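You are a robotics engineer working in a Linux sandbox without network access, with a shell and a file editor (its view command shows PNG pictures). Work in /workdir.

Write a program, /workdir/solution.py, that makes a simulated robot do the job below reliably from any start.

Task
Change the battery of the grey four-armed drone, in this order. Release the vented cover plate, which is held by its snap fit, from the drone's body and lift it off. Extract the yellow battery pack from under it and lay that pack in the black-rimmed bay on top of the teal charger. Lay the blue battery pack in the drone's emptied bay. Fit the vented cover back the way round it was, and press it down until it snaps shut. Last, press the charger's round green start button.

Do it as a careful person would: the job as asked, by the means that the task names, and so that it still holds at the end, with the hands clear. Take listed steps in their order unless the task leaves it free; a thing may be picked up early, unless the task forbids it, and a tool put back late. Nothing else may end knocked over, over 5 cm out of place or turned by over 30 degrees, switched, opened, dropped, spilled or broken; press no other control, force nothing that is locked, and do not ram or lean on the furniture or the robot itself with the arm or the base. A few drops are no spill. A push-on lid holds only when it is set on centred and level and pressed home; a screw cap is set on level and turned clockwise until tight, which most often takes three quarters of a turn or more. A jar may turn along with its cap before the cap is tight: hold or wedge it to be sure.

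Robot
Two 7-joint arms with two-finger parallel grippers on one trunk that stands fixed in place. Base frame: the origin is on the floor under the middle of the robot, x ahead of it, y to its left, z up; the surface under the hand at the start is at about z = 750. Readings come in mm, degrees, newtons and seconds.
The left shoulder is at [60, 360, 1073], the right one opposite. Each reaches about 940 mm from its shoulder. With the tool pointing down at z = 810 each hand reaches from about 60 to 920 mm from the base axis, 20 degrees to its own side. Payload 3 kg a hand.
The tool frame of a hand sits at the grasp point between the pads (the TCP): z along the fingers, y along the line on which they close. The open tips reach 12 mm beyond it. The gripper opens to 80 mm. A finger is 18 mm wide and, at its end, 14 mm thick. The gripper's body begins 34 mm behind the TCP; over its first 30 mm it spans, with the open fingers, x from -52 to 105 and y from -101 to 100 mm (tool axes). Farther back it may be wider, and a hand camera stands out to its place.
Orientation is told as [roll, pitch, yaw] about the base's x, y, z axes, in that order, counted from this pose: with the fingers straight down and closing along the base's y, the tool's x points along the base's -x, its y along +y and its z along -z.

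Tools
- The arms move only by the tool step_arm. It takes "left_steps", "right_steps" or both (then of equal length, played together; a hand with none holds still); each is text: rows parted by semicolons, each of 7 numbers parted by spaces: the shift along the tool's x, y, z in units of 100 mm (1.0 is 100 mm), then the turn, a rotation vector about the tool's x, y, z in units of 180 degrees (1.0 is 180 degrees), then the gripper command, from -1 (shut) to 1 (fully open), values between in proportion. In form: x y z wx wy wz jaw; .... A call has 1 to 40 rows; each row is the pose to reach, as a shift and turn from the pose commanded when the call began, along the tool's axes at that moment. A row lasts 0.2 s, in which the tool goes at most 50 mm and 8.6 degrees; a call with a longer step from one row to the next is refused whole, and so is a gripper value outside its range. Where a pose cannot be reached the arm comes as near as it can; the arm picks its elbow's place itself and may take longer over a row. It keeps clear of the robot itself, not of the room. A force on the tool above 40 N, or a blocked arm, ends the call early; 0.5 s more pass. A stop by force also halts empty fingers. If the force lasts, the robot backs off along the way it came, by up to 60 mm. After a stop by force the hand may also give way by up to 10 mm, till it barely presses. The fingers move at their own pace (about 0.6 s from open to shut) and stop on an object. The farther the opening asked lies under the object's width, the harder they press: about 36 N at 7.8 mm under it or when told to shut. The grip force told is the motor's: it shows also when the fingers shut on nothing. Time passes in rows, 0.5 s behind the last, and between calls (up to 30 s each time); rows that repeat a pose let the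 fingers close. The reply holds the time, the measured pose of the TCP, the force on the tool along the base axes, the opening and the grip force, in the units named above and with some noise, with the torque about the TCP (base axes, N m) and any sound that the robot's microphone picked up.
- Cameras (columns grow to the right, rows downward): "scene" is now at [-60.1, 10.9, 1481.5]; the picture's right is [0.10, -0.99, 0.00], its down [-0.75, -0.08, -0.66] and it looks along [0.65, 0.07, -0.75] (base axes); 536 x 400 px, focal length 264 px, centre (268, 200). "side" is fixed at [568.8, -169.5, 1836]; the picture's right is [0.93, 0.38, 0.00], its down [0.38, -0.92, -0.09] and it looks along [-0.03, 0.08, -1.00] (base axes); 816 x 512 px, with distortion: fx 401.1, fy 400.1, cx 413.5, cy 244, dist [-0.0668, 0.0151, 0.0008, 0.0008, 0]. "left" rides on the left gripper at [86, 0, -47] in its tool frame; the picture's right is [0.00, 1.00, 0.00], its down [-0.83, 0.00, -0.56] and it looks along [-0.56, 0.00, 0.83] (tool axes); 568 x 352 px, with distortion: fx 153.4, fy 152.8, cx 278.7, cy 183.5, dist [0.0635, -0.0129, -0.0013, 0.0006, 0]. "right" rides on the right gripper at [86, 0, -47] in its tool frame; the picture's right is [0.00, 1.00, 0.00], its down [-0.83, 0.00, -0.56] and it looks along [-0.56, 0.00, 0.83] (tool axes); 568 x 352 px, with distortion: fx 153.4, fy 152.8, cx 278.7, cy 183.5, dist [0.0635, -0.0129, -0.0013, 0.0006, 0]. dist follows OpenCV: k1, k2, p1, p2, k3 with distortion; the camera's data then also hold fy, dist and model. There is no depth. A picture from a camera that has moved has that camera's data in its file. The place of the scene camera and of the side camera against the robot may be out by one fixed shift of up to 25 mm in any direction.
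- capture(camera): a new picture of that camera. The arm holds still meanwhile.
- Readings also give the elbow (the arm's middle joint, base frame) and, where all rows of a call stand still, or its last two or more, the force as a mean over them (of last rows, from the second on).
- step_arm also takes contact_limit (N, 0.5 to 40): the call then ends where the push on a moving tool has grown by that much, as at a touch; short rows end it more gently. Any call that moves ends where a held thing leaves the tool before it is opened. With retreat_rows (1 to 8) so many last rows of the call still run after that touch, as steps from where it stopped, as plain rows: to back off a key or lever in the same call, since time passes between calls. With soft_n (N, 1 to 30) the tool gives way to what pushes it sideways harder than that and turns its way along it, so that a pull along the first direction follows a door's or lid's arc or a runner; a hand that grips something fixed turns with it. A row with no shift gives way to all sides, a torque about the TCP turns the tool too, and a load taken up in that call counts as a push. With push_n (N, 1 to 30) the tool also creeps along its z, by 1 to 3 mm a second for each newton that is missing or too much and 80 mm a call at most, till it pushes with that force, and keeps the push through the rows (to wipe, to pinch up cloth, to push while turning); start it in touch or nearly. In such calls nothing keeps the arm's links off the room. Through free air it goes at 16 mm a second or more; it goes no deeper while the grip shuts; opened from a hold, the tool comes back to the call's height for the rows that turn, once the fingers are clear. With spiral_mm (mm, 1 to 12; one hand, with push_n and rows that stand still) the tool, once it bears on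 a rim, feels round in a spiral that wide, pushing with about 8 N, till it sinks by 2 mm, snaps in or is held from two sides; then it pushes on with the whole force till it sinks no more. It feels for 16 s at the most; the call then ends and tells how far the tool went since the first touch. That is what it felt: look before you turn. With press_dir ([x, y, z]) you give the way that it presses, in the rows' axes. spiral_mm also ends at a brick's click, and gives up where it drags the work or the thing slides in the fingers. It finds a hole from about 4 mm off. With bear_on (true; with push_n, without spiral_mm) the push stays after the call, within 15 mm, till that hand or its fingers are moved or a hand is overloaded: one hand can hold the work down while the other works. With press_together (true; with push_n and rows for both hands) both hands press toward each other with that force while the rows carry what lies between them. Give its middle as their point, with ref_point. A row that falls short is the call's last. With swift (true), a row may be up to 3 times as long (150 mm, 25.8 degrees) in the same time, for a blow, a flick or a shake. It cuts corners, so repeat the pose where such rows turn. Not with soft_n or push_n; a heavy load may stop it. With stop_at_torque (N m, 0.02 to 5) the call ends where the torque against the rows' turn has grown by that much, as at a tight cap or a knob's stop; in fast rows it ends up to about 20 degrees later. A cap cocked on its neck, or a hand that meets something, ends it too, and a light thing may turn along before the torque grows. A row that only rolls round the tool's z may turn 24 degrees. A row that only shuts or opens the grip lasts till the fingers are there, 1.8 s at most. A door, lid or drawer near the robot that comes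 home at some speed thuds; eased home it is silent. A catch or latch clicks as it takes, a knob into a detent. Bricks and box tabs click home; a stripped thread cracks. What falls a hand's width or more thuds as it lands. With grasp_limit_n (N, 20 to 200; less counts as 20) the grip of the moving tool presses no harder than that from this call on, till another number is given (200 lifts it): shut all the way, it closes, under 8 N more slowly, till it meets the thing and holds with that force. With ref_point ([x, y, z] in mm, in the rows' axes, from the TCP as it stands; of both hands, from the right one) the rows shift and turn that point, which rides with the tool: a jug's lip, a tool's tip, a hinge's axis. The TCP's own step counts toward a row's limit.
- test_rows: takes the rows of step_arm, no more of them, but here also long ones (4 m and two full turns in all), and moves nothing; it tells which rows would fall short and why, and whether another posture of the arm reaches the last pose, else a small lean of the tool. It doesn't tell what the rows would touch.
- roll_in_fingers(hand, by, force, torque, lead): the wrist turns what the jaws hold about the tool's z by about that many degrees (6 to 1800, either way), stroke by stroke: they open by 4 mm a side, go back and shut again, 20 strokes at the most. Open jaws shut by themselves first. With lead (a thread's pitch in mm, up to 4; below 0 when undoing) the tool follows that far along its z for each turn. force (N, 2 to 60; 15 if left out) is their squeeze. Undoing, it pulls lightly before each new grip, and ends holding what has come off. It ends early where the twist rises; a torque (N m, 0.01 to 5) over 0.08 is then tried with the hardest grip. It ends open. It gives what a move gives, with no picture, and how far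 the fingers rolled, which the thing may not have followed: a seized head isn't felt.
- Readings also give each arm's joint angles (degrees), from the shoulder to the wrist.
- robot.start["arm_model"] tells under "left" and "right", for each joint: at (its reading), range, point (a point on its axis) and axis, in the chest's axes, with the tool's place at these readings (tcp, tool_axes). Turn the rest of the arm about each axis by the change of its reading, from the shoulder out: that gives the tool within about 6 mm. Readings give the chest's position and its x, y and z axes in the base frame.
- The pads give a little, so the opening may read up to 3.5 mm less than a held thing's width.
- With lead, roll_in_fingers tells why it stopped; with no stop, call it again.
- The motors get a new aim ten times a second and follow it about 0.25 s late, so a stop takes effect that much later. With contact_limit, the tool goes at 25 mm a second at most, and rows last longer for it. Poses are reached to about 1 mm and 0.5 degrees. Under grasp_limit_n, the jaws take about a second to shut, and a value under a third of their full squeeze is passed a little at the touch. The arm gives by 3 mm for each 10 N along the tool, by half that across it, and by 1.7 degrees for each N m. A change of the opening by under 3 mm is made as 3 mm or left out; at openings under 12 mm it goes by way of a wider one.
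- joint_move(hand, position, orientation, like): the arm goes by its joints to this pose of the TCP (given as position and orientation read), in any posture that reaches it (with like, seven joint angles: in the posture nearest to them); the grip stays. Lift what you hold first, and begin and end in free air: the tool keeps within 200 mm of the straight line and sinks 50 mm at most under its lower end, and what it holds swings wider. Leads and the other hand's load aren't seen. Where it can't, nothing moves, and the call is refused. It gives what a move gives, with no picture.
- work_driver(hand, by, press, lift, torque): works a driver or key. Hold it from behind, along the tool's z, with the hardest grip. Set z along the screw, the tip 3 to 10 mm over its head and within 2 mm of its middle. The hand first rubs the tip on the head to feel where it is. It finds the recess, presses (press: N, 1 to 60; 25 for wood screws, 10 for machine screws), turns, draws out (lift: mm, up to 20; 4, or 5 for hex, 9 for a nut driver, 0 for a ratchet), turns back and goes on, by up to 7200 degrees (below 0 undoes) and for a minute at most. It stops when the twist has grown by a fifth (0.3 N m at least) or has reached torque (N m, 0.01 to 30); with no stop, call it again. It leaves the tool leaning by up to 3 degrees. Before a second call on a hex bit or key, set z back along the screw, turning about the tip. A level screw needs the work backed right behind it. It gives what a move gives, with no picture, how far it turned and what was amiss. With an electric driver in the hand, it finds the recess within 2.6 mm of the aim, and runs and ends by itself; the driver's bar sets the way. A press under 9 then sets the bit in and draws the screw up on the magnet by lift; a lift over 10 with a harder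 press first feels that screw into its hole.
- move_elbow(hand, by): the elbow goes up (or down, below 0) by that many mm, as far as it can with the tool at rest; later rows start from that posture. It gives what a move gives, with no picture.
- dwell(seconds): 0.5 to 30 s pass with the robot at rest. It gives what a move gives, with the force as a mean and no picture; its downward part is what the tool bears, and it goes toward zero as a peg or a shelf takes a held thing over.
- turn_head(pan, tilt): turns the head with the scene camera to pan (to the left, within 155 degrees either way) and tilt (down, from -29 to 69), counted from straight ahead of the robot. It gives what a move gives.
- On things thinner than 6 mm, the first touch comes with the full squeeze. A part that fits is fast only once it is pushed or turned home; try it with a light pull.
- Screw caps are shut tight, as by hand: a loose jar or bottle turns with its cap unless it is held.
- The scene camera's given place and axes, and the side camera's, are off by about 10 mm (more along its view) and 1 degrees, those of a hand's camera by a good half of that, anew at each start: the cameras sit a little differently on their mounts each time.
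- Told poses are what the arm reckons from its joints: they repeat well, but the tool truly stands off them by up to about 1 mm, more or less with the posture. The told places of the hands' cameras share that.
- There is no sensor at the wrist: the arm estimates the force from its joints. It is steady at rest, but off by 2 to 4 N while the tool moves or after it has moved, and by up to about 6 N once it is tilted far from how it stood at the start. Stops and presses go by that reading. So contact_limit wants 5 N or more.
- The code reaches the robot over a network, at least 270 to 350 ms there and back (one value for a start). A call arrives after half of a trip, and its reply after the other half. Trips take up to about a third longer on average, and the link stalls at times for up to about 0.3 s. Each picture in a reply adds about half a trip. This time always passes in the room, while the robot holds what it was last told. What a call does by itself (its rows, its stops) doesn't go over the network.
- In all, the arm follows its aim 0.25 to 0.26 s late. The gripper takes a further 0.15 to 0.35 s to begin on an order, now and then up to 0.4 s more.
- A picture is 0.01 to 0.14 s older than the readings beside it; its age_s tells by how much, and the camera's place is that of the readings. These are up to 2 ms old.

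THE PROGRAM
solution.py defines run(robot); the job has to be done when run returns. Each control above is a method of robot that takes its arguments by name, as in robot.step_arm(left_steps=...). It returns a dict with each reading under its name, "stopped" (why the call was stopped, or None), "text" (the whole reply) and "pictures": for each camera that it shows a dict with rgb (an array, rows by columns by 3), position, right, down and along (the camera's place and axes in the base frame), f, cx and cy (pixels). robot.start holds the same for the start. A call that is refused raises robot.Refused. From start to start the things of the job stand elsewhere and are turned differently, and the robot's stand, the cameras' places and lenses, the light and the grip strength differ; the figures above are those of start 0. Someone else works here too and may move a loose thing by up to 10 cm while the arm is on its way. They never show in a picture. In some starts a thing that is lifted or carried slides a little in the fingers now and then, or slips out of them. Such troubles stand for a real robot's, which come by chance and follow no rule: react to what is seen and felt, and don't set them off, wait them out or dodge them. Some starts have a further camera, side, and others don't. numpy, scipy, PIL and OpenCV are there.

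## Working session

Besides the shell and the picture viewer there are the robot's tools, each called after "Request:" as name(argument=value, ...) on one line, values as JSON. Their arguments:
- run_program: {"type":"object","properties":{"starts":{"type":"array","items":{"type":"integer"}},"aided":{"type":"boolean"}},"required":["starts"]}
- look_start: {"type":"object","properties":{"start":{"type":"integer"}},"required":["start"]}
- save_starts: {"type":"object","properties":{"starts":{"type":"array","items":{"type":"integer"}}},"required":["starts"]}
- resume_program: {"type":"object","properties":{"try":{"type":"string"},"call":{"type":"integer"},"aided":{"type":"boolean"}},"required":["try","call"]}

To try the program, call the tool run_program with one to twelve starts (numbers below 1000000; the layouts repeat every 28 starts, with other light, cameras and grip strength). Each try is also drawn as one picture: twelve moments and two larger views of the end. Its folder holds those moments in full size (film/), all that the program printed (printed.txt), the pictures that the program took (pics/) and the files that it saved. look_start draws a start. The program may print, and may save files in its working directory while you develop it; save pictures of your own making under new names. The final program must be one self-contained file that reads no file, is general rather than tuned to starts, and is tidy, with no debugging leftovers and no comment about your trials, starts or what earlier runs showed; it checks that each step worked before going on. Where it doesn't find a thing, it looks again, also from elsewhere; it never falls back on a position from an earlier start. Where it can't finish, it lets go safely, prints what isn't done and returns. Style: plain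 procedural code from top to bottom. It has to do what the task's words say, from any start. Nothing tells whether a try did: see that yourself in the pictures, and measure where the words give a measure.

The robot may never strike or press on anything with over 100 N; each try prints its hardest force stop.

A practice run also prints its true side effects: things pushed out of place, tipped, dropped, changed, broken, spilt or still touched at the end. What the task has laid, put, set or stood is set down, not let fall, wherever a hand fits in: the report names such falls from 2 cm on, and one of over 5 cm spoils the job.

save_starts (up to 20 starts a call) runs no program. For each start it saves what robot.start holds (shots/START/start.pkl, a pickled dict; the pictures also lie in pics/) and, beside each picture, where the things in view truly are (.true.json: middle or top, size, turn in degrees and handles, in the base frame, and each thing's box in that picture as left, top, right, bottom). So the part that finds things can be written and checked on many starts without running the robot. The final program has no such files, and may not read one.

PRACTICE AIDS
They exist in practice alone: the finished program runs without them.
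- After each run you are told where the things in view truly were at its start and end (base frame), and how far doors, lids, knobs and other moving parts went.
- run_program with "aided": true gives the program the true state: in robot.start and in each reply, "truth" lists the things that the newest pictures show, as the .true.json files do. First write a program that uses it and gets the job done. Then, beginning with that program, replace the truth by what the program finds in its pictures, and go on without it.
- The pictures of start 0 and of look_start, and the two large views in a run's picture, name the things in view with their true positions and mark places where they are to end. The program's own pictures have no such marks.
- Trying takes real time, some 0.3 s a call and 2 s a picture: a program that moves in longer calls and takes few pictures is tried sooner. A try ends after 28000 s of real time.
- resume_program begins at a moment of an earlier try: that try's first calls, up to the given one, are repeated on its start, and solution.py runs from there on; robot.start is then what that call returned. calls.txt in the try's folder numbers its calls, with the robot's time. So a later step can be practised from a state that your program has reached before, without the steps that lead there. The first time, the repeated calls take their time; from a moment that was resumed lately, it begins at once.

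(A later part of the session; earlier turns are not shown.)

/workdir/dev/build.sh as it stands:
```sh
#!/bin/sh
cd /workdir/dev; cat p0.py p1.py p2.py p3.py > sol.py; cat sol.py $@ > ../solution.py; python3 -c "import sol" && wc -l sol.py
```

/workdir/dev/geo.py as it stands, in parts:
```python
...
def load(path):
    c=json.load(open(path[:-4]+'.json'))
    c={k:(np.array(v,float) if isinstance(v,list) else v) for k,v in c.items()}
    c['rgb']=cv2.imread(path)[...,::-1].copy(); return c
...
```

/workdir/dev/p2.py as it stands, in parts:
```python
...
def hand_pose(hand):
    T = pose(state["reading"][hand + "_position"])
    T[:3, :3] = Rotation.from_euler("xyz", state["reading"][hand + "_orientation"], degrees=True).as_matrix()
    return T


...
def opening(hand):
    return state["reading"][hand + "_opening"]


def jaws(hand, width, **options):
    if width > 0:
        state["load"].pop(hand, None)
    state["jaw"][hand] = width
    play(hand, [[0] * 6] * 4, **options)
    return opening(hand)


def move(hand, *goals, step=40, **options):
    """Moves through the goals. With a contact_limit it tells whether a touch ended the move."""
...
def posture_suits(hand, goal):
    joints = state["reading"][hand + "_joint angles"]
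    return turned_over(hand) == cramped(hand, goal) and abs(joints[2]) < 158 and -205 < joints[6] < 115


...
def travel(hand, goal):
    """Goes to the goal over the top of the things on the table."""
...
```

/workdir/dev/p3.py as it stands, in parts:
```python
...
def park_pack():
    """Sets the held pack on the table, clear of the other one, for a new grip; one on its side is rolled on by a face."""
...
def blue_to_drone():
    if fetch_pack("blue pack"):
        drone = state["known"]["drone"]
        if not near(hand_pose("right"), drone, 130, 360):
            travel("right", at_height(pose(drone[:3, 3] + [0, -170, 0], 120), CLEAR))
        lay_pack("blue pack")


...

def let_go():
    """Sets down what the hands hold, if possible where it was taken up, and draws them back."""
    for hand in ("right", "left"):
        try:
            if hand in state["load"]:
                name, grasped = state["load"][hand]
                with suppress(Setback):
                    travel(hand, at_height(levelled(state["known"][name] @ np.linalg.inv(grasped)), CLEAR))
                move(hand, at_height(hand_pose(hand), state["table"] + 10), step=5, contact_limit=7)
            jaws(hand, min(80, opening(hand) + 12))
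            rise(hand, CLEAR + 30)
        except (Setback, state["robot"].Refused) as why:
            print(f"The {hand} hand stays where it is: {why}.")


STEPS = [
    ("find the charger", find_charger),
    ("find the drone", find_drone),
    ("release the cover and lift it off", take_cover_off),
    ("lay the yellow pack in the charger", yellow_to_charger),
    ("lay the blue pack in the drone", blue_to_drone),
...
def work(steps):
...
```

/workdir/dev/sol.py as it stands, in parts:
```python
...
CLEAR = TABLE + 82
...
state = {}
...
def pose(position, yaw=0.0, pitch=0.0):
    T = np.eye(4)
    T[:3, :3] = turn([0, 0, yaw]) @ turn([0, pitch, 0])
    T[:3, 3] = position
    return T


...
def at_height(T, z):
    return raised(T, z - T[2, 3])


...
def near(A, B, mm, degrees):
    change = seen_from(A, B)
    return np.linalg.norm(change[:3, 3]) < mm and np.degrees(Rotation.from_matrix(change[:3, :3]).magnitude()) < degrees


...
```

```bash
cd /workdir; cat > /tmp/js.py <<'EOF'
import glob,re,os,ast
import numpy as np
rows=[]
for d in sorted(glob.glob('/workdir/runs/039_*')+glob.glob('/workdir/runs/04[01]_*')+glob.glob('/workdir/runs/05[125]_*')):
    L=open(d+'/notes.txt').read().split('\n'); step=''; out={}; way=None; mx={}; nj=0; ref=0
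    for l in L:
        if l.startswith('=='): step=l.split(' @')[0][3:]
        if 'REFUSED' in l: ref+=1
        m=re.match(r'\d+ \d+s (\w+) (\w+) (\[.*?\]) (\[.*?\]) F.* j(\[.*?\])',l)
        if not m: continue
        p,o,j=[ast.literal_eval(m.group(k)) for k in (3,4,5)]; h=m.group(2)
        mx[h]=max(mx.get(h,0),abs(j[2]))
        if h=='right' and 'blue' in step:
            nj+=m.group(1)=='joint'
            if abs(o[2]-120)<2 and -60<p[1]<10 and p[2]>825: way=j
            if p[1]>100 and p[2]<800: out=(round(o[2]),j)
    print(os.path.basename(d),'way',way and way[:3],'lay',out and (out[0],out[1][:3],out[1][6]),'max j3',mx.get('right'),mx.get('left'),'joint',nj,'ref',ref)
EOF
python3 /tmp/js.py | awk '{print}' | sed 's/_start/_/; s/, /,/g' ; python3 - <<'EOF'
import pickle,glob
s=pickle.load(open(sorted(glob.glob('/workdir/shots/*/start.pkl'))[0],'rb'))
m=s['arm_model']['right']; print([j['range'] for j in (m['joints'] if 'joints' in m else m)])
EOF
```

```text
039_28 way [-2,25,44] lay (-102,[8,59,54],-167) max j3 60 23 joint 0 ref 0
039_33 way [-13,28,57] lay (78,[21,45,40],9) max j3 97 14 joint 0 ref 0
039_40 way [-6,28,48] lay (77,[24,45,33],3) max j3 54 15 joint 0 ref 0
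039_41 way [59,10,-12] lay (-104,[46,30,10],-190) max j3 75 23 joint 0 ref 1
039_42 way [-20,28,56] lay (78,[14,43,39],4) max j3 66 52 joint 0 ref 0
039_43 way [35,14,13] lay (-102,[28,41,32],-174) max j3 90 13 joint 2 ref 0
039_44 way [0,24,41] lay (78,[29,43,27],-2) max j3 49 21 joint 0 ref 0
039_45 way [46,14,2] lay (78,[62,35,-2],-19) max j3 65 13 joint 2 ref 0
039_46 way [97,20,-43] lay (78,[80,37,-19],-32) max j3 63 14 joint 18 ref 0
039_47 way [-90,-13,140] lay (79,[-84,-38,143],-48) max j3 145 23 joint 0 ref 0
040_46 way [92,18,-38] lay (79,[80,38,-20],-33) max j3 64 14 joint 2 ref 0
040_48 way [-12,17,51] lay (-102,[1,52,56],-160) max j3 78 23 joint 0 ref 0
040_49 way [28,14,19] lay (78,[49,36,10],-9) max j3 95 15 joint 2 ref 0
040_50 way [-3,26,45] lay (78,[26,45,31],0) max j3 67 22 joint 0 ref 0
040_51 way [14,15,24] lay (79,[38,35,15],-14) max j3 56 30 joint 2 ref 0
040_52 way [-8,25,52] lay (77,[24,43,36],8) max j3 66 14 joint 0 ref 0
040_53 way [-13,29,57] lay (77,[21,45,40],10) max j3 77 14 joint 0 ref 0
040_54 way [-6,28,48] lay (-103,[6,61,57],-166) max j3 62 16 joint 0 ref 0
040_55 way [-8,25,53] lay (-102,[6,59,58],-160) max j3 65 16 joint 0 ref 0
040_56 way [-2,26,44] lay (-102,[8,59,54],-167) max j3 61 17 joint 0 ref 0
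040_57 way [-3,26,45] lay (78,[26,44,31],0) max j3 48 23 joint 0 ref 0
040_58 way [-14,18,53] lay (78,[21,37,34],6) max j3 96 17 joint 0 ref 0
041_59 way [42,14,7] lay (78,[59,35,0],-16) max j3 61 17 joint 2 ref 0
041_60 way [49,14,-7] lay (79,[63,34,-9],-32) max j3 55 22 joint 2 ref 0
041_61 way [3,19,42] lay (78,[33,39,27],1) max j3 69 13 joint 0 ref 0
041_62 way [35,14,12] lay (77,[55,35,4],-13) max j3 64 17 joint 2 ref 0
041_63 way [11,17,35] lay (78,[38,38,22],-1) max j3 76 15 joint 0 ref 0
041_64 way None lay (78,[32,50,31],0) max j3 46 10 joint 0 ref 0
041_65 way None lay {} max j3 60 13 joint 0 ref 0
041_66 way [-19,34,63] lay (77,[16,49,46],13) max j3 81 13 joint 0 ref 0
041_67 way [45,13,3] lay (78,[64,35,-4],-19) max j3 57 20 joint 4 ref 0
041_68 way [-4,26,46] lay (78,[25,45,32],0) max j3 50 16 joint 0 ref 0
041_69 way [-17,20,56] lay (-103,[0,55,59],-158) max j3 94 64 joint 0 ref 2
041_70 way [-23,29,58] lay (78,[12,44,41],4) max j3 75 24 joint 0 ref 0
051_65 way [1,20,43] lay (79,[30,40,29],1) max j3 61 15 joint 0 ref 0
051_69 way [43,9,1] lay (77,[60,30,-2],-19) max j3 95 24 joint 1 ref 0
051_71 way [37,14,11] lay (-103,[31,40,29],-175) max j3 65 17 joint 2 ref 0
051_72 way [0,24,41] lay (78,[28,43,29],-2) max j3 50 21 joint 0 ref 0
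051_73 way [49,14,0] lay (79,[64,35,-4],-20) max j3 73 12 joint 2 ref 0
051_74 way None lay {} max j3 84 65 joint 0 ref 0
051_75 way [-26,26,63] lay (78,[12,42,44],10) max j3 88 21 joint 0 ref 0
051_76 way [-12,17,52] lay (-102,[0,52,57],-159) max j3 76 22 joint 0 ref 0
051_77 way None lay {} max j3 72 12 joint 0 ref 2
051_78 way [-2,26,44] lay (79,[26,44,31],0) max j3 71 16 joint 0 ref 0
052_74 way [46,14,3] lay (80,[61,35,-1],-20) max j3 72 14 joint 2 ref 0
052_77 way [25,15,22] lay (78,[47,36,12],-8) max j3 72 12 joint 2 ref 0
052_79 way [16,15,22] lay (79,[39,34,13],-14) max j3 74 22 joint 2 ref 0
052_80 way [-85,-19,138] lay (77,[-84,-43,144],-41) max j3 155 13 joint 0 ref 0
052_81 way [-14,28,58] lay (78,[21,45,40],10) max j3 80 18 joint 0 ref 0
052_82 way [-8,29,50] lay (-102,[5,61,57],-165) max j3 64 18 joint 0 ref 0
052_83 way [-12,27,56] lay (-102,[5,61,59],-159) max j3 81 12 joint 0 ref 0
052_84 way [-3,26,45] lay (-102,[7,59,55],-166) max j3 61 24 joint 0 ref 0
052_85 way [-9,29,50] lay (78,[21,46,36],3) max j3 59 18 joint 0 ref 0
052_86 way [-76,-17,127] lay (78,[-85,-37,145],-45) max j3 146 19 joint 0 ref 0
052_87 way [36,14,12] lay (78,[55,35,4],-13) max j3 77 23 joint 2 ref 0
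052_88 way [47,14,-5] lay (78,[64,34,-10],-31) max j3 54 31 joint 2 ref 0
055_104 way [-76,-17,127] lay {} max j3 164 21 joint 7 ref 9Traceback (most recent call last):
  File "<stdin>", line 3, in <module>
TypeError: string indices must be integers, not 'str'
```

```bash
cd /workdir; cat > /tmp/js2.py <<'EOF'
import glob,re,os,ast,collections
C=collections.Counter(); ex={}
for d in sorted(glob.glob('/workdir/runs/039_*')+glob.glob('/workdir/runs/04[01]_*')+glob.glob('/workdir/runs/05[125]_*')):
    L=open(d+'/notes.txt').read().split('\n'); step=''; seen=set()
    for l in L:
        if l.startswith('=='): step=l.split(' @')[0][3:]
        m=re.match(r'\d+ \d+s (\w+) (\w+) (\[.*?\]) (\[.*?\]) F.* o([\d.]+) j(\[.*?\])',l)
        if not m: continue
        p,o,j=[ast.literal_eval(m.group(k)) for k in (3,4,6)]; h=m.group(2)
        if j[1]<0 and abs(j[2])>45 and p[2]>825 and (step,h) not in seen:
            seen.add((step,h)); print(os.path.basename(d).replace('_start','_'),step[:18],h,[round(x) for x in p],round(o[2]),m.group(5),j[:3])
EOF
python3 /tmp/js2.py | sed 's/, /,/g'
```

```text
039_41 find the drone right [433,-203,871] 100 80.0 [-48,-2,72]
039_41 release the cover  right [433,-202,872] 100 56.1 [-47,-2,71]
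039_41 lay the yellow pac right [434,-202,873] 100 46.0 [-51,-3,75]
039_43 lay the yellow pac right [412,-303,853] 90 44.4 [-52,-8,67]
039_43 lay the blue pack  right [412,-303,853] 90 44.4 [-52,-8,67]
039_45 lay the yellow pac right [412,-305,854] 90 44.4 [-45,-6,58]
039_45 lay the blue pack  right [412,-305,854] 90 44.4 [-45,-6,58]
039_46 lay the yellow pac right [412,-304,853] 90 44.1 [-45,-6,58]
039_46 lay the blue pack  right [412,-304,854] 90 47.0 [-45,-6,58]
039_47 find the drone right [433,-201,874] 100 80.2 [-49,-4,74]
039_47 release the cover  right [434,-201,874] 100 55.9 [-49,-4,74]
039_47 lay the yellow pac right [436,-200,874] 100 46.0 [-52,-3,76]
039_47 lay the blue pack  right [412,-354,852] 90 44.5 [-63,-9,70]
040_46 lay the yellow pac right [411,-301,854] 90 44.1 [-46,-7,60]
040_46 lay the blue pack  right [411,-300,853] 90 47.0 [-46,-7,60]
040_48 find the drone right [435,-201,874] 100 79.9 [-45,-2,69]
040_48 release the cover  right [435,-201,875] 100 55.9 [-44,-2,69]
040_48 lay the yellow pac right [435,-200,874] 100 45.8 [-53,-3,78]
040_48 lay the blue pack  right [413,-348,853] 89 44.2 [-53,-7,60]
040_49 lay the yellow pac right [412,-306,854] 90 44.2 [-55,-9,70]
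040_49 lay the blue pack  right [412,-306,854] 90 44.2 [-56,-9,70]
040_50 lay the blue pack  right [386,-279,833] 131 46.4 [-43,-3,60]
040_52 lay the yellow pac right [410,-303,851] 90 44.1 [-45,-6,58]
040_52 lay the blue pack  right [410,-303,851] 90 47.2 [-45,-6,58]
040_53 lay the yellow pac right [411,-300,853] 89 44.2 [-50,-8,65]
040_53 lay the blue pack  right [411,-300,854] 89 44.2 [-50,-8,65]
040_55 lay the yellow pac right [411,-308,853] 90 44.3 [-47,-7,60]
040_55 lay the blue pack  right [412,-308,853] 90 44.3 [-47,-7,60]
040_58 lay the yellow pac right [412,-349,851] 89 44.5 [-56,-7,63]
040_58 lay the blue pack  right [412,-348,851] 89 44.5 [-56,-7,64]
040_58 snap the cover bac right [433,-201,875] 100 33.3 [-30,-2,53]
040_58 press the start bu right [434,-201,875] 100 0.0 [-30,-2,53]
041_59 lay the yellow pac right [412,-300,853] 89 44.3 [-46,-6,60]
041_59 lay the blue pack  right [412,-300,853] 89 47.2 [-46,-6,60]
041_61 lay the yellow pac right [413,-302,852] 90 44.2 [-50,-7,64]
041_61 lay the blue pack  right [413,-302,852] 90 44.2 [-50,-7,64]
041_62 lay the yellow pac right [381,-270,833] 90 25.2 [-43,-4,62]
041_62 lay the blue pack  right [412,-303,854] 90 47.3 [-47,-7,60]
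041_63 lay the yellow pac right [411,-305,853] 90 44.2 [-46,-7,59]
041_63 lay the blue pack  right [412,-305,853] 91 47.3 [-45,-7,59]
041_66 lay the yellow pac right [410,-300,852] 90 44.6 [-47,-7,61]
041_66 lay the blue pack  right [410,-300,853] 90 44.6 [-47,-7,61]
041_67 lay the yellow pac right [412,-298,853] 89 43.8 [-41,-6,55]
041_67 lay the blue pack  right [412,-298,853] 89 46.7 [-41,-6,55]
041_69 lay the yellow pac right [412,-350,853] 90 44.1 [-57,-8,65]
041_69 lay the blue pack  right [412,-350,853] 90 44.1 [-57,-8,65]
041_69 snap the cover bac right [435,-201,873] 100 33.4 [-34,-1,58]
041_69 press the start bu right [431,-205,873] 100 0.0 [-32,-2,56]
041_70 lay the blue pack  right [388,-328,832] 30 44.3 [-55,-4,66]
051_65 lay the yellow pac right [413,-307,852] 90 44.5 [-44,-5,56]
051_65 lay the blue pack  right [413,-308,852] 90 44.5 [-44,-5,56]
051_69 lay the yellow pac right [412,-356,852] 90 44.3 [-55,-8,61]
051_69 lay the blue pack  right [412,-355,853] 90 44.3 [-55,-8,61]
051_71 lay the yellow pac right [412,-304,852] 90 44.1 [-46,-6,60]
051_71 lay the blue pack  right [412,-303,853] 90 44.1 [-46,-6,60]
051_73 lay the yellow pac right [388,-287,832] 90 25.3 [-56,-4,73]
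051_73 lay the blue pack  right [412,-307,853] 90 44.2 [-51,-7,65]
051_74 find the drone left [389,170,905] 0 80.0 [-26,-19,61]
051_75 find the drone right [434,-201,875] 100 79.9 [-53,-5,78]
051_75 release the cover  right [433,-201,875] 100 56.0 [-52,-5,78]
051_75 lay the yellow pac right [435,-201,873] 100 45.9 [-53,-3,77]
051_75 lay the blue pack  right [413,-355,852] 90 44.4 [-56,-7,62]
051_76 find the drone right [433,-202,875] 100 80.0 [-40,-3,65]
051_76 release the cover  right [432,-201,875] 100 56.0 [-40,-3,65]
051_76 lay the yellow pac right [434,-201,874] 100 45.8 [-51,-4,76]
051_76 lay the blue pack  right [410,-353,853] 90 46.4 [-54,-8,60]
051_78 lay the blue pack  right [393,-300,832] 135 25.4 [-57,-3,71]
052_74 lay the yellow pac right [412,-309,852] 91 44.2 [-56,-8,71]
052_74 lay the blue pack  right [412,-308,852] 91 44.2 [-56,-9,71]
052_77 lay the yellow pac right [380,-298,833] 90 25.4 [-49,-5,67]
052_77 lay the blue pack  right [412,-307,851] 90 44.6 [-51,-7,65]
052_80 lay the yellow pac right [412,-300,852] 89 44.3 [-55,-8,71]
052_80 lay the blue pack  right [412,-299,853] 89 44.3 [-55,-9,71]
052_80 snap the cover bac right [432,-150,875] 100 33.3 [-91,-3,121]
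052_80 press the start bu right [433,-150,875] 100 0.0 [-91,-3,121]
052_81 lay the yellow pac right [411,-308,851] 91 44.1 [-53,-7,67]
052_81 lay the blue pack  right [411,-308,852] 91 47.1 [-53,-7,67]
052_83 lay the yellow pac right [412,-302,852] 89 44.5 [-52,-8,67]
052_83 lay the blue pack  right [412,-301,852] 89 44.5 [-53,-8,67]
052_86 lay the yellow pac right [413,-351,852] 90 44.2 [-61,-9,69]
052_86 lay the blue pack  right [412,-351,853] 90 44.2 [-61,-9,69]
052_87 lay the yellow pac right [412,-303,853] 90 44.2 [-54,-8,69]
052_87 lay the blue pack  right [412,-303,853] 90 44.2 [-54,-8,69]
055_104 find the drone right [435,-202,874] 100 80.0 [-51,-3,75]
055_104 release the cover  right [434,-201,874] 100 56.0 [-50,-3,75]
055_104 lay the yellow pac right [435,-201,873] 100 45.8 [-52,-3,76]
055_104 lay the blue pack  right [412,-357,852] 91 44.3 [-59,-8,65]
```

```bash
cd /workdir/dev; python3 - <<'EOF'
s=open('p2.py').read()
s=s.replace('abs(joints[2]) < 158 and','abs(joints[2]) < 110 and')
open('p2.py','w').write(s)
s=open('p3.py').read()
s=s.replace('''        drone = state["known"]["drone"]
        if not near(hand_pose("right"), drone, 130, 360):
            travel("right", at_height(pose(drone[:3, 3] + [0, -170, 0], 120), CLEAR))
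''','''        travel("right", at_height(pose(state["known"]["drone"][:3, 3] + [0, -170, 0], 120), CLEAR))
''')
old=s[s.index('def let_go():'):s.index('            jaws(hand, min(80, opening(hand) + 12))')]
s=s.replace(old,'''def let_go():
    """Sets down what the hands hold, a pack if possible on the bare table, and draws them back."""
    if "right" in state["load"]:
        with suppress(Setback, state["robot"].Refused):
            park_pack()
    for hand in ("right", "left"):
        try:
            if hand in state["load"]:
                move(hand, at_height(hand_pose(hand), state["table"] + 10), step=5, contact_limit=7)
''')
open('p3.py','w').write(s)
EOF
python3 res.py 055_start104 93; grep -c "joint" /dev/null; grep -n "j\[[-0-9]*, [-0-9]*, -\?1[1-6][0-9]," ../runs/03[89]_*/notes.txt ../runs/04*/notes.txt ../runs/05[12]_*/notes.txt | cut -d: -f1 | uniq -c
```

```text
1152 sol.py
[0, 3, 31, 62, 93, 113, 124, 133, 143, 152, 161, 169]
0
     16 ../runs/039_start47/notes.txt
      2 ../runs/044_start65/notes.txt
    108 ../runs/047_start65/notes.txt
     18 ../runs/052_start80/notes.txt
     17 ../runs/052_start86/notes.txt
```

Request:
resume_program(try="055_start104", call=93, aided=true)

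```text
start 104: the program ran to its end; ended at 309 s after 94 calls; force stops 0; side effects: none; picture: runs/056_start104/film.png
truly, at the start (base frame, mm): drone frame middle [365.0, 137.0, 780.0], turned -90.0 degrees; yellow battery pack middle [365.0, 119.0, 790.0], turned -90.0 degrees; charger bay top [812.0, -394.0, 780.0], turned -90.0 degrees; blue battery pack middle [367.0, -95.0, 760.0], turned 122.0 degrees; drone battery bay top [365.0, 119.0, 753.0], turned -102.0 degrees; charger start button middle [746.0, -470.0, 782.0], slid to -0.0 (shut 0.0, open 2.0); vented cover middle [369.0, 121.0, 796.0], turned -90.0 degrees; right alt key middle [567.0, 48.0, 755.0], slid to -0.0 (shut 0.0, open 1.0); menu key middle [568.0, 23.0, 755.0], slid to -0.0 (shut 0.0, open 1.0); space key middle [565.0, 117.0, 755.0], slid to -0.0 (shut 0.0, open 1.0); comma key middle [584.0, 72.0, 756.0], slid to -0.0 (shut 0.0, open 1.0); dot key middle [585.0, 54.0, 756.0], slid to -0.0 (shut 0.0, open 1.0); letter m key middle [584.0, 91.0, 756.0], slid to -0.0 (shut 0.0, open 1.0); slash key middle [586.0, 35.0, 756.0], slid to -0.0 (shut 0.0, open 1.0); letter n key middle [583.0, 109.0, 756.0], slid to -0.0 (shut 0.0, open 1.0); right control key middle [569.0, -2.0, 755.0], slid to -0.0 (shut 0.0, open 1.0)
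truly, at the end (base frame, mm): drone frame middle [364.0, 137.0, 780.0], turned -90.0 degrees; yellow battery pack middle [812.0, -393.0, 790.0], turned -90.0 degrees; charger bay top [812.0, -394.0, 780.0], turned -90.0 degrees; blue battery pack middle [364.0, 119.0, 763.0], turned -103.0 degrees; drone battery bay top [364.0, 120.0, 753.0], turned -102.0 degrees; charger start button middle [746.0, -470.0, 782.0], slid to -0.0 (shut 0.0, open 2.0); brushless motor middle [498.0, -382.0, 762.0], turned -70.0 degrees; brushless motor middle [512.0, -431.0, 762.0], turned -25.0 degrees; brushless motor middle [549.0, -384.0, 762.0], turned 60.0 degrees; brushless motor middle [531.0, -476.0, 762.0], turned -170.0 degrees; orange propeller middle [505.0, -525.0, 753.0], turned -62.0 degrees; steel parts dish middle [638.0, -450.0, 771.0], turned -90.0 degrees; insulating tape middle [632.0, -275.0, 759.0], turned -90.0 degrees; printed socket block middle [398.0, 465.0, 767.0], turned -90.0 degrees; red printed clip middle [430.0, 435.0, 763.0], turned -90.0 degrees; spare drone shell middle [421.0, 440.0, 765.0], turned -90.0 degrees
truly, parts that move: charger start button slides from 0 (shut) to 2 (open) mm: -0 at the start, -0 to 1.8 on the way, -0 at the end; right alt key slides from 0 (shut) to 1 (open) mm: -0 at the start, -0 to -0 on the way, -0 at the end; menu key slides from 0 (shut) to 1 (open) mm: -0 at the start, -0 to -0 on the way, -0 at the end; space key slides from 0 (shut) to 1 (open) mm: -0 at the start, -0 to -0 on the way, -0 at the end; comma key slides from 0 (shut) to 1 (open) mm: -0 at the start, -0 to -0 on the way, -0 at the end; dot key slides from 0 (shut) to 1 (open) mm: -0 at the start, -0 to -0 on the way, -0 at the end; letter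 m key slides from 0 (shut) to 1 (open) mm: -0 at the start, -0 to -0 on the way, -0 at the end; slash key slides from 0 (shut) to 1 (open) mm: -0 at the start, -0 to -0 on the way, -0 at the end
The battery is changed and the charger started.
```

```bash
cd /workdir; python3 dev/c.py 056 104 '== lay the blue' 32 j | cut -c1-140; python3 dev/res.py 055_start104 113
```

```text
== lay the blue pack in the drone @93
94 R 412 -358 852.3|0 0 91  o44.3 [-59,-8,65,164,21,21,-105] 
95 scene #0 y[812,-393,790] -90 t0 b[367,-95,760] 122 t0 d[364,121,753] -102 t v[383,344,803] -91 t1
 spot(blue pack) -> [ 373.1 -106.3 770. 0. 0. 120. ] 1.8s
97 R 372 -106 830.8|0 0 120  o44.3 [-80,-12,126,154,28,20,-101] 
98 right #1 v[383,343,804] -91 t1
 (blue pack) -> 1.27 [367.1 -94.2 769.7 -0. -0. 122.8] 1.5s
99 R 368 -95 801.2|-0 0 123  o44.3 [-89,-18,138,151,40,18,-111] 
100 right #2
 (blue pack) -> 1.30 [366.5 -94.1 769.7 -0. 0. 122.1] 1.3s
101 R 366 -93 801.3|0 0 122  o44.3 [-89,-18,138,151,40,19,-110] 
102 R 366 -94 800.4|-0 -0 122  o44.3 [-90,-18,139,151,42,17,-112] 
103 R 366 -94 770.7|0 0 122  o44.3 [-96,-24,147,148,51,16,-118] 
104 R 366 -94 770.8|0 0 122  o25.3 [-96,-24,147,148,50,16,-118] 
105 R 366 -94 832.4|0 0 122  o25.3 [-79,-12,125,153,28,21,-102] 
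108 R 366 -94 857.2|0 0 122  o25.3 [-68,-5,111,154,13,24,-90] 
109 R joint 365 -50 857.5|-0 0 120  o25.3 [40,5,4,150,-1,24,-73] 
110 R 365 -50 832.1|0 -0 120  o25.3 [40,10,4,149,-1,20,-73] 
112 R 360 95 844.5|0 0 -102  o25.3 [29,23,25,127,-18,32,-188] 
113 right #3 b[361,95,834] -103 t0
 (drone) -> 1.32 [ 363.8 120.1 802.9 -0. -0.2 -101.6] 0.7s
 pack_in_hand() -> [-0.3 1.5 -1.1 -0.6 -0.7 -0. ] 0.3s
114 R 363 121 817.4|0 0 -101  o25.3 [33,29,23,122,-22,31,-185] 
115 right #4 b[363,120,807] -102 t1 v[383,344,804] -91 t1
 (drone) -> 0.99 [ 364.1 120.3 803.2 0. -0.3 -101.6] 3.4s
 pack_in_hand() -> [-0.3 0.3 0. -0.5 -0.6 0.2] 0.2s
116 R 363 120 806.1|0 0 -102  o25.3 [33,31,22,122,-23,30,-183] 
117 R 364 119 805.9|1 0 -102  o25.3 [33,31,22,122,-24,29,-183] 
118 R 363 120 792.0|1 0 -102  o25.3 [34,32,21,121,-25,28,-182] force on the tool changed b
119 R 363 120 792.1|1 0 -102  o33.4 [34,32,21,121,-25,28,-182] 
120 R 364 119 831.9|1 0 -102  o33.4 [31,27,25,123,-22,32,-184] 
122 R 358 96 843.8|-0 -0 -102  o33.4 [28,23,27,127,-19,32,-187] held thing left the tool; t
1152 sol.py
[0, 3, 31, 62, 93, 113, 124, 133, 143, 152, 161, 169]
```

Request:
resume_program(try="055_start104", call=113, aided=true)

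```text
start 104: the program ran to its end; ended at 348 s after 105 calls; force stops 0; side effects: none; picture: runs/057_start104/film.png
truly, at the start (base frame, mm): drone frame middle [365.0, 137.0, 780.0], turned -90.0 degrees; yellow battery pack middle [365.0, 119.0, 790.0], turned -90.0 degrees; charger bay top [812.0, -394.0, 780.0], turned -90.0 degrees; blue battery pack middle [367.0, -95.0, 760.0], turned 122.0 degrees; drone battery bay top [365.0, 119.0, 753.0], turned -102.0 degrees; charger start button middle [746.0, -470.0, 782.0], slid to -0.0 (shut 0.0, open 2.0); vented cover middle [369.0, 121.0, 796.0], turned -90.0 degrees; right alt key middle [567.0, 48.0, 755.0], slid to -0.0 (shut 0.0, open 1.0); menu key middle [568.0, 23.0, 755.0], slid to -0.0 (shut 0.0, open 1.0); space key middle [565.0, 117.0, 755.0], slid to -0.0 (shut 0.0, open 1.0); comma key middle [584.0, 72.0, 756.0], slid to -0.0 (shut 0.0, open 1.0); dot key middle [585.0, 54.0, 756.0], slid to -0.0 (shut 0.0, open 1.0); letter m key middle [584.0, 91.0, 756.0], slid to -0.0 (shut 0.0, open 1.0); slash key middle [586.0, 35.0, 756.0], slid to -0.0 (shut 0.0, open 1.0); letter n key middle [583.0, 109.0, 756.0], slid to -0.0 (shut 0.0, open 1.0); right control key middle [569.0, -2.0, 755.0], slid to -0.0 (shut 0.0, open 1.0)
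truly, at the end (base frame, mm): drone frame middle [364.0, 137.0, 780.0], turned -90.0 degrees; yellow battery pack middle [812.0, -393.0, 790.0], turned -90.0 degrees; charger bay top [812.0, -394.0, 780.0], turned -90.0 degrees; blue battery pack middle [364.0, 120.0, 763.0], turned -102.0 degrees; drone battery bay top [364.0, 120.0, 753.0], turned -102.0 degrees; charger start button middle [746.0, -470.0, 782.0], slid to -0.0 (shut 0.0, open 2.0); brushless motor middle [498.0, -382.0, 762.0], turned -70.0 degrees; brushless motor middle [512.0, -431.0, 762.0], turned -25.0 degrees; brushless motor middle [549.0, -384.0, 762.0], turned 60.0 degrees; brushless motor middle [531.0, -476.0, 762.0], turned -170.0 degrees; orange propeller middle [505.0, -525.0, 753.0], turned -62.0 degrees; steel parts dish middle [638.0, -450.0, 771.0], turned -90.0 degrees; insulating tape middle [632.0, -275.0, 759.0], turned -90.0 degrees; printed socket block middle [398.0, 465.0, 767.0], turned -90.0 degrees; red printed clip middle [430.0, 435.0, 763.0], turned -90.0 degrees; spare drone shell middle [421.0, 440.0, 765.0], turned -90.0 degrees
truly, parts that move: charger start button slides from 0 (shut) to 2 (open) mm: -0 at the start, -0 to 1.8 on the way, -0 at the end; right alt key slides from 0 (shut) to 1 (open) mm: -0 at the start, -0 to -0 on the way, -0 at the end; menu key slides from 0 (shut) to 1 (open) mm: -0 at the start, -0 to -0 on the way, -0 at the end; space key slides from 0 (shut) to 1 (open) mm: -0 at the start, -0 to -0 on the way, -0 at the end; comma key slides from 0 (shut) to 1 (open) mm: -0 at the start, -0 to -0 on the way, -0 at the end; dot key slides from 0 (shut) to 1 (open) mm: -0 at the start, -0 to -0 on the way, -0 at the end; letter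 m key slides from 0 (shut) to 1 (open) mm: -0 at the start, -0 to -0 on the way, -0 at the end; slash key slides from 0 (shut) to 1 (open) mm: -0 at the start, -0 to -0 on the way, -0 at the end
Trying to snap the cover back on: the cover slipped out of the fingers.
The battery is changed and the charger started.
```

```bash
cd /workdir; cat > dev/x8.py <<'EOF'

def experiment():
    state['jaw']['right']=46; state['known']['blue pack']=pose([370,-90,770],122); COUNT[0]=124
    print(state['reading']['left_opening'],state['reading']['right_opening'],state['reading']['right_position'],list(state['load']))
    work(STEPS[4:])
EOF
python3 dev/res.py 055_start104 93 x8.py
```

```text
1152 sol.py
[0, 3, 31, 62, 93, 113, 124, 133, 143, 152, 161, 169]
```

Request:
resume_program(try="054_start104", call=124, aided=true)

```text
start 104: the program ran to its end; ended at 672 s after 187 calls; force stops 0; side effects: none; picture: runs/058_start104/film.png
truly, at the start (base frame, mm): drone frame middle [365.0, 137.0, 780.0], turned -90.0 degrees; yellow battery pack middle [365.0, 119.0, 790.0], turned -90.0 degrees; charger bay top [812.0, -394.0, 780.0], turned -90.0 degrees; blue battery pack middle [367.0, -95.0, 760.0], turned 122.0 degrees; drone battery bay top [365.0, 119.0, 753.0], turned -102.0 degrees; charger start button middle [746.0, -470.0, 782.0], slid to -0.0 (shut 0.0, open 2.0); vented cover middle [369.0, 121.0, 796.0], turned -90.0 degrees; right alt key middle [567.0, 48.0, 755.0], slid to -0.0 (shut 0.0, open 1.0); menu key middle [568.0, 23.0, 755.0], slid to -0.0 (shut 0.0, open 1.0); space key middle [565.0, 117.0, 755.0], slid to -0.0 (shut 0.0, open 1.0); comma key middle [584.0, 72.0, 756.0], slid to -0.0 (shut 0.0, open 1.0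); dot key middle [585.0, 54.0, 756.0], slid to -0.0 (shut 0.0, open 1.0); letter m key middle [584.0, 91.0, 756.0], slid to -0.0 (shut 0.0, open 1.0); slash key middle [586.0, 35.0, 756.0], slid to -0.0 (shut 0.0, open 1.0); letter n key middle [583.0, 109.0, 756.0], slid to -0.0 (shut 0.0, open 1.0); right control key middle [569.0, -2.0, 755.0], slid to -0.0 (shut 0.0, open 1.0)
truly, at the end (base frame, mm): drone frame middle [366.0, 136.0, 780.0], turned -87.0 degrees; yellow battery pack middle [812.0, -394.0, 790.0], turned -90.0 degrees; charger bay top [812.0, -394.0, 780.0], turned -90.0 degrees; blue battery pack middle [368.0, 119.0, 763.0], turned -99.0 degrees; drone battery bay top [367.0, 118.0, 753.0], turned -100.0 degrees; charger start button middle [746.0, -470.0, 782.0], slid to -0.0 (shut 0.0, open 2.0); brushless motor middle [498.0, -382.0, 762.0], turned -70.0 degrees; brushless motor middle [512.0, -431.0, 762.0], turned -25.0 degrees; brushless motor middle [549.0, -384.0, 762.0], turned 60.0 degrees; brushless motor middle [531.0, -476.0, 762.0], turned -170.0 degrees; orange propeller middle [505.0, -525.0, 753.0], turned -62.0 degrees; steel parts dish middle [638.0, -450.0, 771.0], turned -90.0 degrees; insulating tape middle [632.0, -275.0, 759.0], turned -90.0 degrees; printed socket block middle [398.0, 465.0, 767.0], turned -90.0 degrees; red printed clip middle [430.0, 435.0, 763.0], turned -90.0 degrees; spare drone shell middle [422.0, 440.0, 765.0], turned -90.0 degrees
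truly, parts that move: charger start button slides from 0 (shut) to 2 (open) mm: -0 at the start, -0 to 1.5 on the way, -0 at the end; right alt key slides from 0 (shut) to 1 (open) mm: -0 at the start, -0 to -0 on the way, -0 at the end; menu key slides from 0 (shut) to 1 (open) mm: -0 at the start, -0 to -0 on the way, -0 at the end; space key slides from 0 (shut) to 1 (open) mm: -0 at the start, -0 to -0 on the way, -0 at the end; comma key slides from 0 (shut) to 1 (open) mm: -0 at the start, -0 to -0 on the way, -0 at the end; dot key slides from 0 (shut) to 1 (open) mm: -0 at the start, -0 to -0 on the way, -0 at the end; letter m key slides from 0 (shut) to 1 (open) mm: -0 at the start, -0 to -0 on the way, -0 at the end; slash key slides from 0 (shut) to 1 (open) mm: -0 at the start, -0 to -0 on the way, -0 at the end
64.8 46.4 [366.7, -94.4, 831.6] ['left']
Trying to lay the blue pack in the drone: the blue pack slipped out of the fingers.
Trying to lay the blue pack in the drone: the blue pack slipped out of the fingers.
The battery is changed and the charger started.
```

```bash
cd /workdir; python3 dev/c.py 058 104 '== lay the blue' 200 | grep -v "^[0-9]* R .*o\(4[0-9]\|80\|79\|25\)\.[0-9]  *$" | cut -c1-130 | head -70
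```

```text
== lay the blue pack in the drone @124
128 right #0 y[812,-394,790] -90 t0 b[386,-83,763] 122 t90 d[365,119,753] -100 t v[388,344,795] -91 t14
 (blue pack) -> 1.16 [385.9 -83.2 775.7 90. -0. 122.3] 14.2s
131 right #1
 (blue pack) -> 1.05 [386. -82.7 775.7 90. -0. 122.6] 14.7s
133 right #2
 (blue pack) -> 1.03 [385.9 -83.2 775.7 90. -0. 122.2] 15.0s
138 R 386 -83 773.1|0 -18 32  o69.4  
139 R 386 -83 846.4|0 -18 32  o69.4  
140 scene #3 b[386,-83,836] 122 t90
 spot(blue pack) -> None 2.2s
142 R 410 -357 847.6|-0 0 90  o69.4  
143 R 412 -357 800.2|-0 44 91  o69.4  
144 R 410 -356 769.7|0 44 91  o69.4  force on the tool changed b
151 right #4 b[410,-361,760] -179 t180 v[388,344,794] -91 t14
 (blue pack) -> 1.18 [ 411.2 -359.7 769.7 90. -0. -179. ] 16.0s
154 right #5 v[388,344,795] -91 t14
 (blue pack) -> 1.18 [ 410.8 -359.7 769.7 90. -0. -179.2] 15.8s
156 right #6 v[388,344,794] -91 t14
 (blue pack) -> 1.18 [ 410.9 -359.8 769.7 90. -0. -179. ] 15.5s
161 R 411 -360 767.7|0 -18 91  o69.5  
162 R 411 -360 814.3|0 -18 91  o27.8  held thing left the tool; t
163 R 411 -360 814.3|0 -18 91  o0.0  
!! the blue pack slipped out of the fingers
== lay the blue pack in the drone @163
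168 right #7
 (blue pack) -> 1.18 [ 411.8 -358.3 769.7 90. -0. -177.1] 16.4s
171 right #8
 (blue pack) -> 1.18 [ 412. -358.4 769.7 90. -0. -177.2] 18.0s
173 right #9
 (blue pack) -> 1.18 [ 411.4 -358.5 769.7 90. 0. -177.3] 17.9s
178 R 411 -359 766.7|0 -18 93  o69.5  
179 R 412 -358 847.3|-0 -18 93  o69.5  
180 scene #10 b[412,-358,840] -178 t180
 spot(blue pack) -> None 1.7s
182 R 408 -137 846.0|-0 0 90  o69.5  
183 R 409 -137 800.7|0 44 91  o69.5  
184 R 410 -136 769.6|0 44 91  o69.5  force on the tool changed b
191 right #11 b[410,-135,763] -180 t90 v[388,344,795] -91 t14
 (blue pack) -> 1.18 [ 409.6 -135.6 775.7 90. -0. -179.2] 14.8s
194 right #12 v[388,344,794] -91 t14
 (blue pack) -> 1.16 [ 409.8 -135.8 775.7 90. -0. -179.6] 13.9s
196 right #13
 (blue pack) -> 1.16 [ 409.8 -135.6 775.7 90. -0. -179.6] 13.5s
201 R 410 -135 772.9|-0 -18 91  o69.5  
202 R 409 -136 847.1|-0 -18 91  o69.5  
203 scene #14 b[409,-135,837] -180 t90
 spot(blue pack) -> None 1.5s
205 R 411 -357 847.8|0 0 90  o69.5  held thing left the tool; t
206 R 411 -357 847.8|0 0 90  o69.5  
207 R 411 -357 847.8|0 0 90  o69.5  
208 R 412 -357 799.7|-0 44 91  o69.5  
209 R 411 -356 770.4|0 44 91  o69.5  force on the tool changed b
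216 right #15 b[411,-359,760] -180 t0 v[386,346,758] -91 t0
 (blue pack) -> 1.47 [ 412. -357.9 769.7 -0. -0. -179.5] 0.3s
218 right #16
 (blue pack) -> 1.47 [ 411.7 -358. 769.7 -0. -0. -179.5] 0.3s
225 R 376 -130 831.7|-0 0 89  o0.0  held thing left the tool; t
!! the blue pack slipped out of the fingers
== lay the blue pack in the drone @225
228 right #17 b[381,-162,760] -102 t0
 (blue pack) -> 1.34 [ 380.7 -161.8 769.7 -0. -0. -101.4] 1.4s
231 right #18
 (blue pack) -> 1.44 [ 380.6 -161.7 769.7 -0. 0. -100.9] 0.3s
233 right #19
 (blue pack) -> 1.41 [ 380.8 -162.4 769.7 -0. -0. -101.6] 0.3s
243 right #20 b[371,145,833] -102 t0
 (drone) -> 1.65 [ 365.4 119.3 803.6 -0.1 -0. -100. ] 0.9s
 pack_in_hand() -> [ 0.3 -0.5 -1. -0.5 0.7 -180. ] 0.3s
245 right #21 b[365,119,807] -100 t1
```

```bash
cd /workdir; dev/build.sh; grep -c "open(\|pickle\|truth\|DEBUG" solution.py; cp solution.py dev/final_b.py
```

```text
1152 sol.py
0
```

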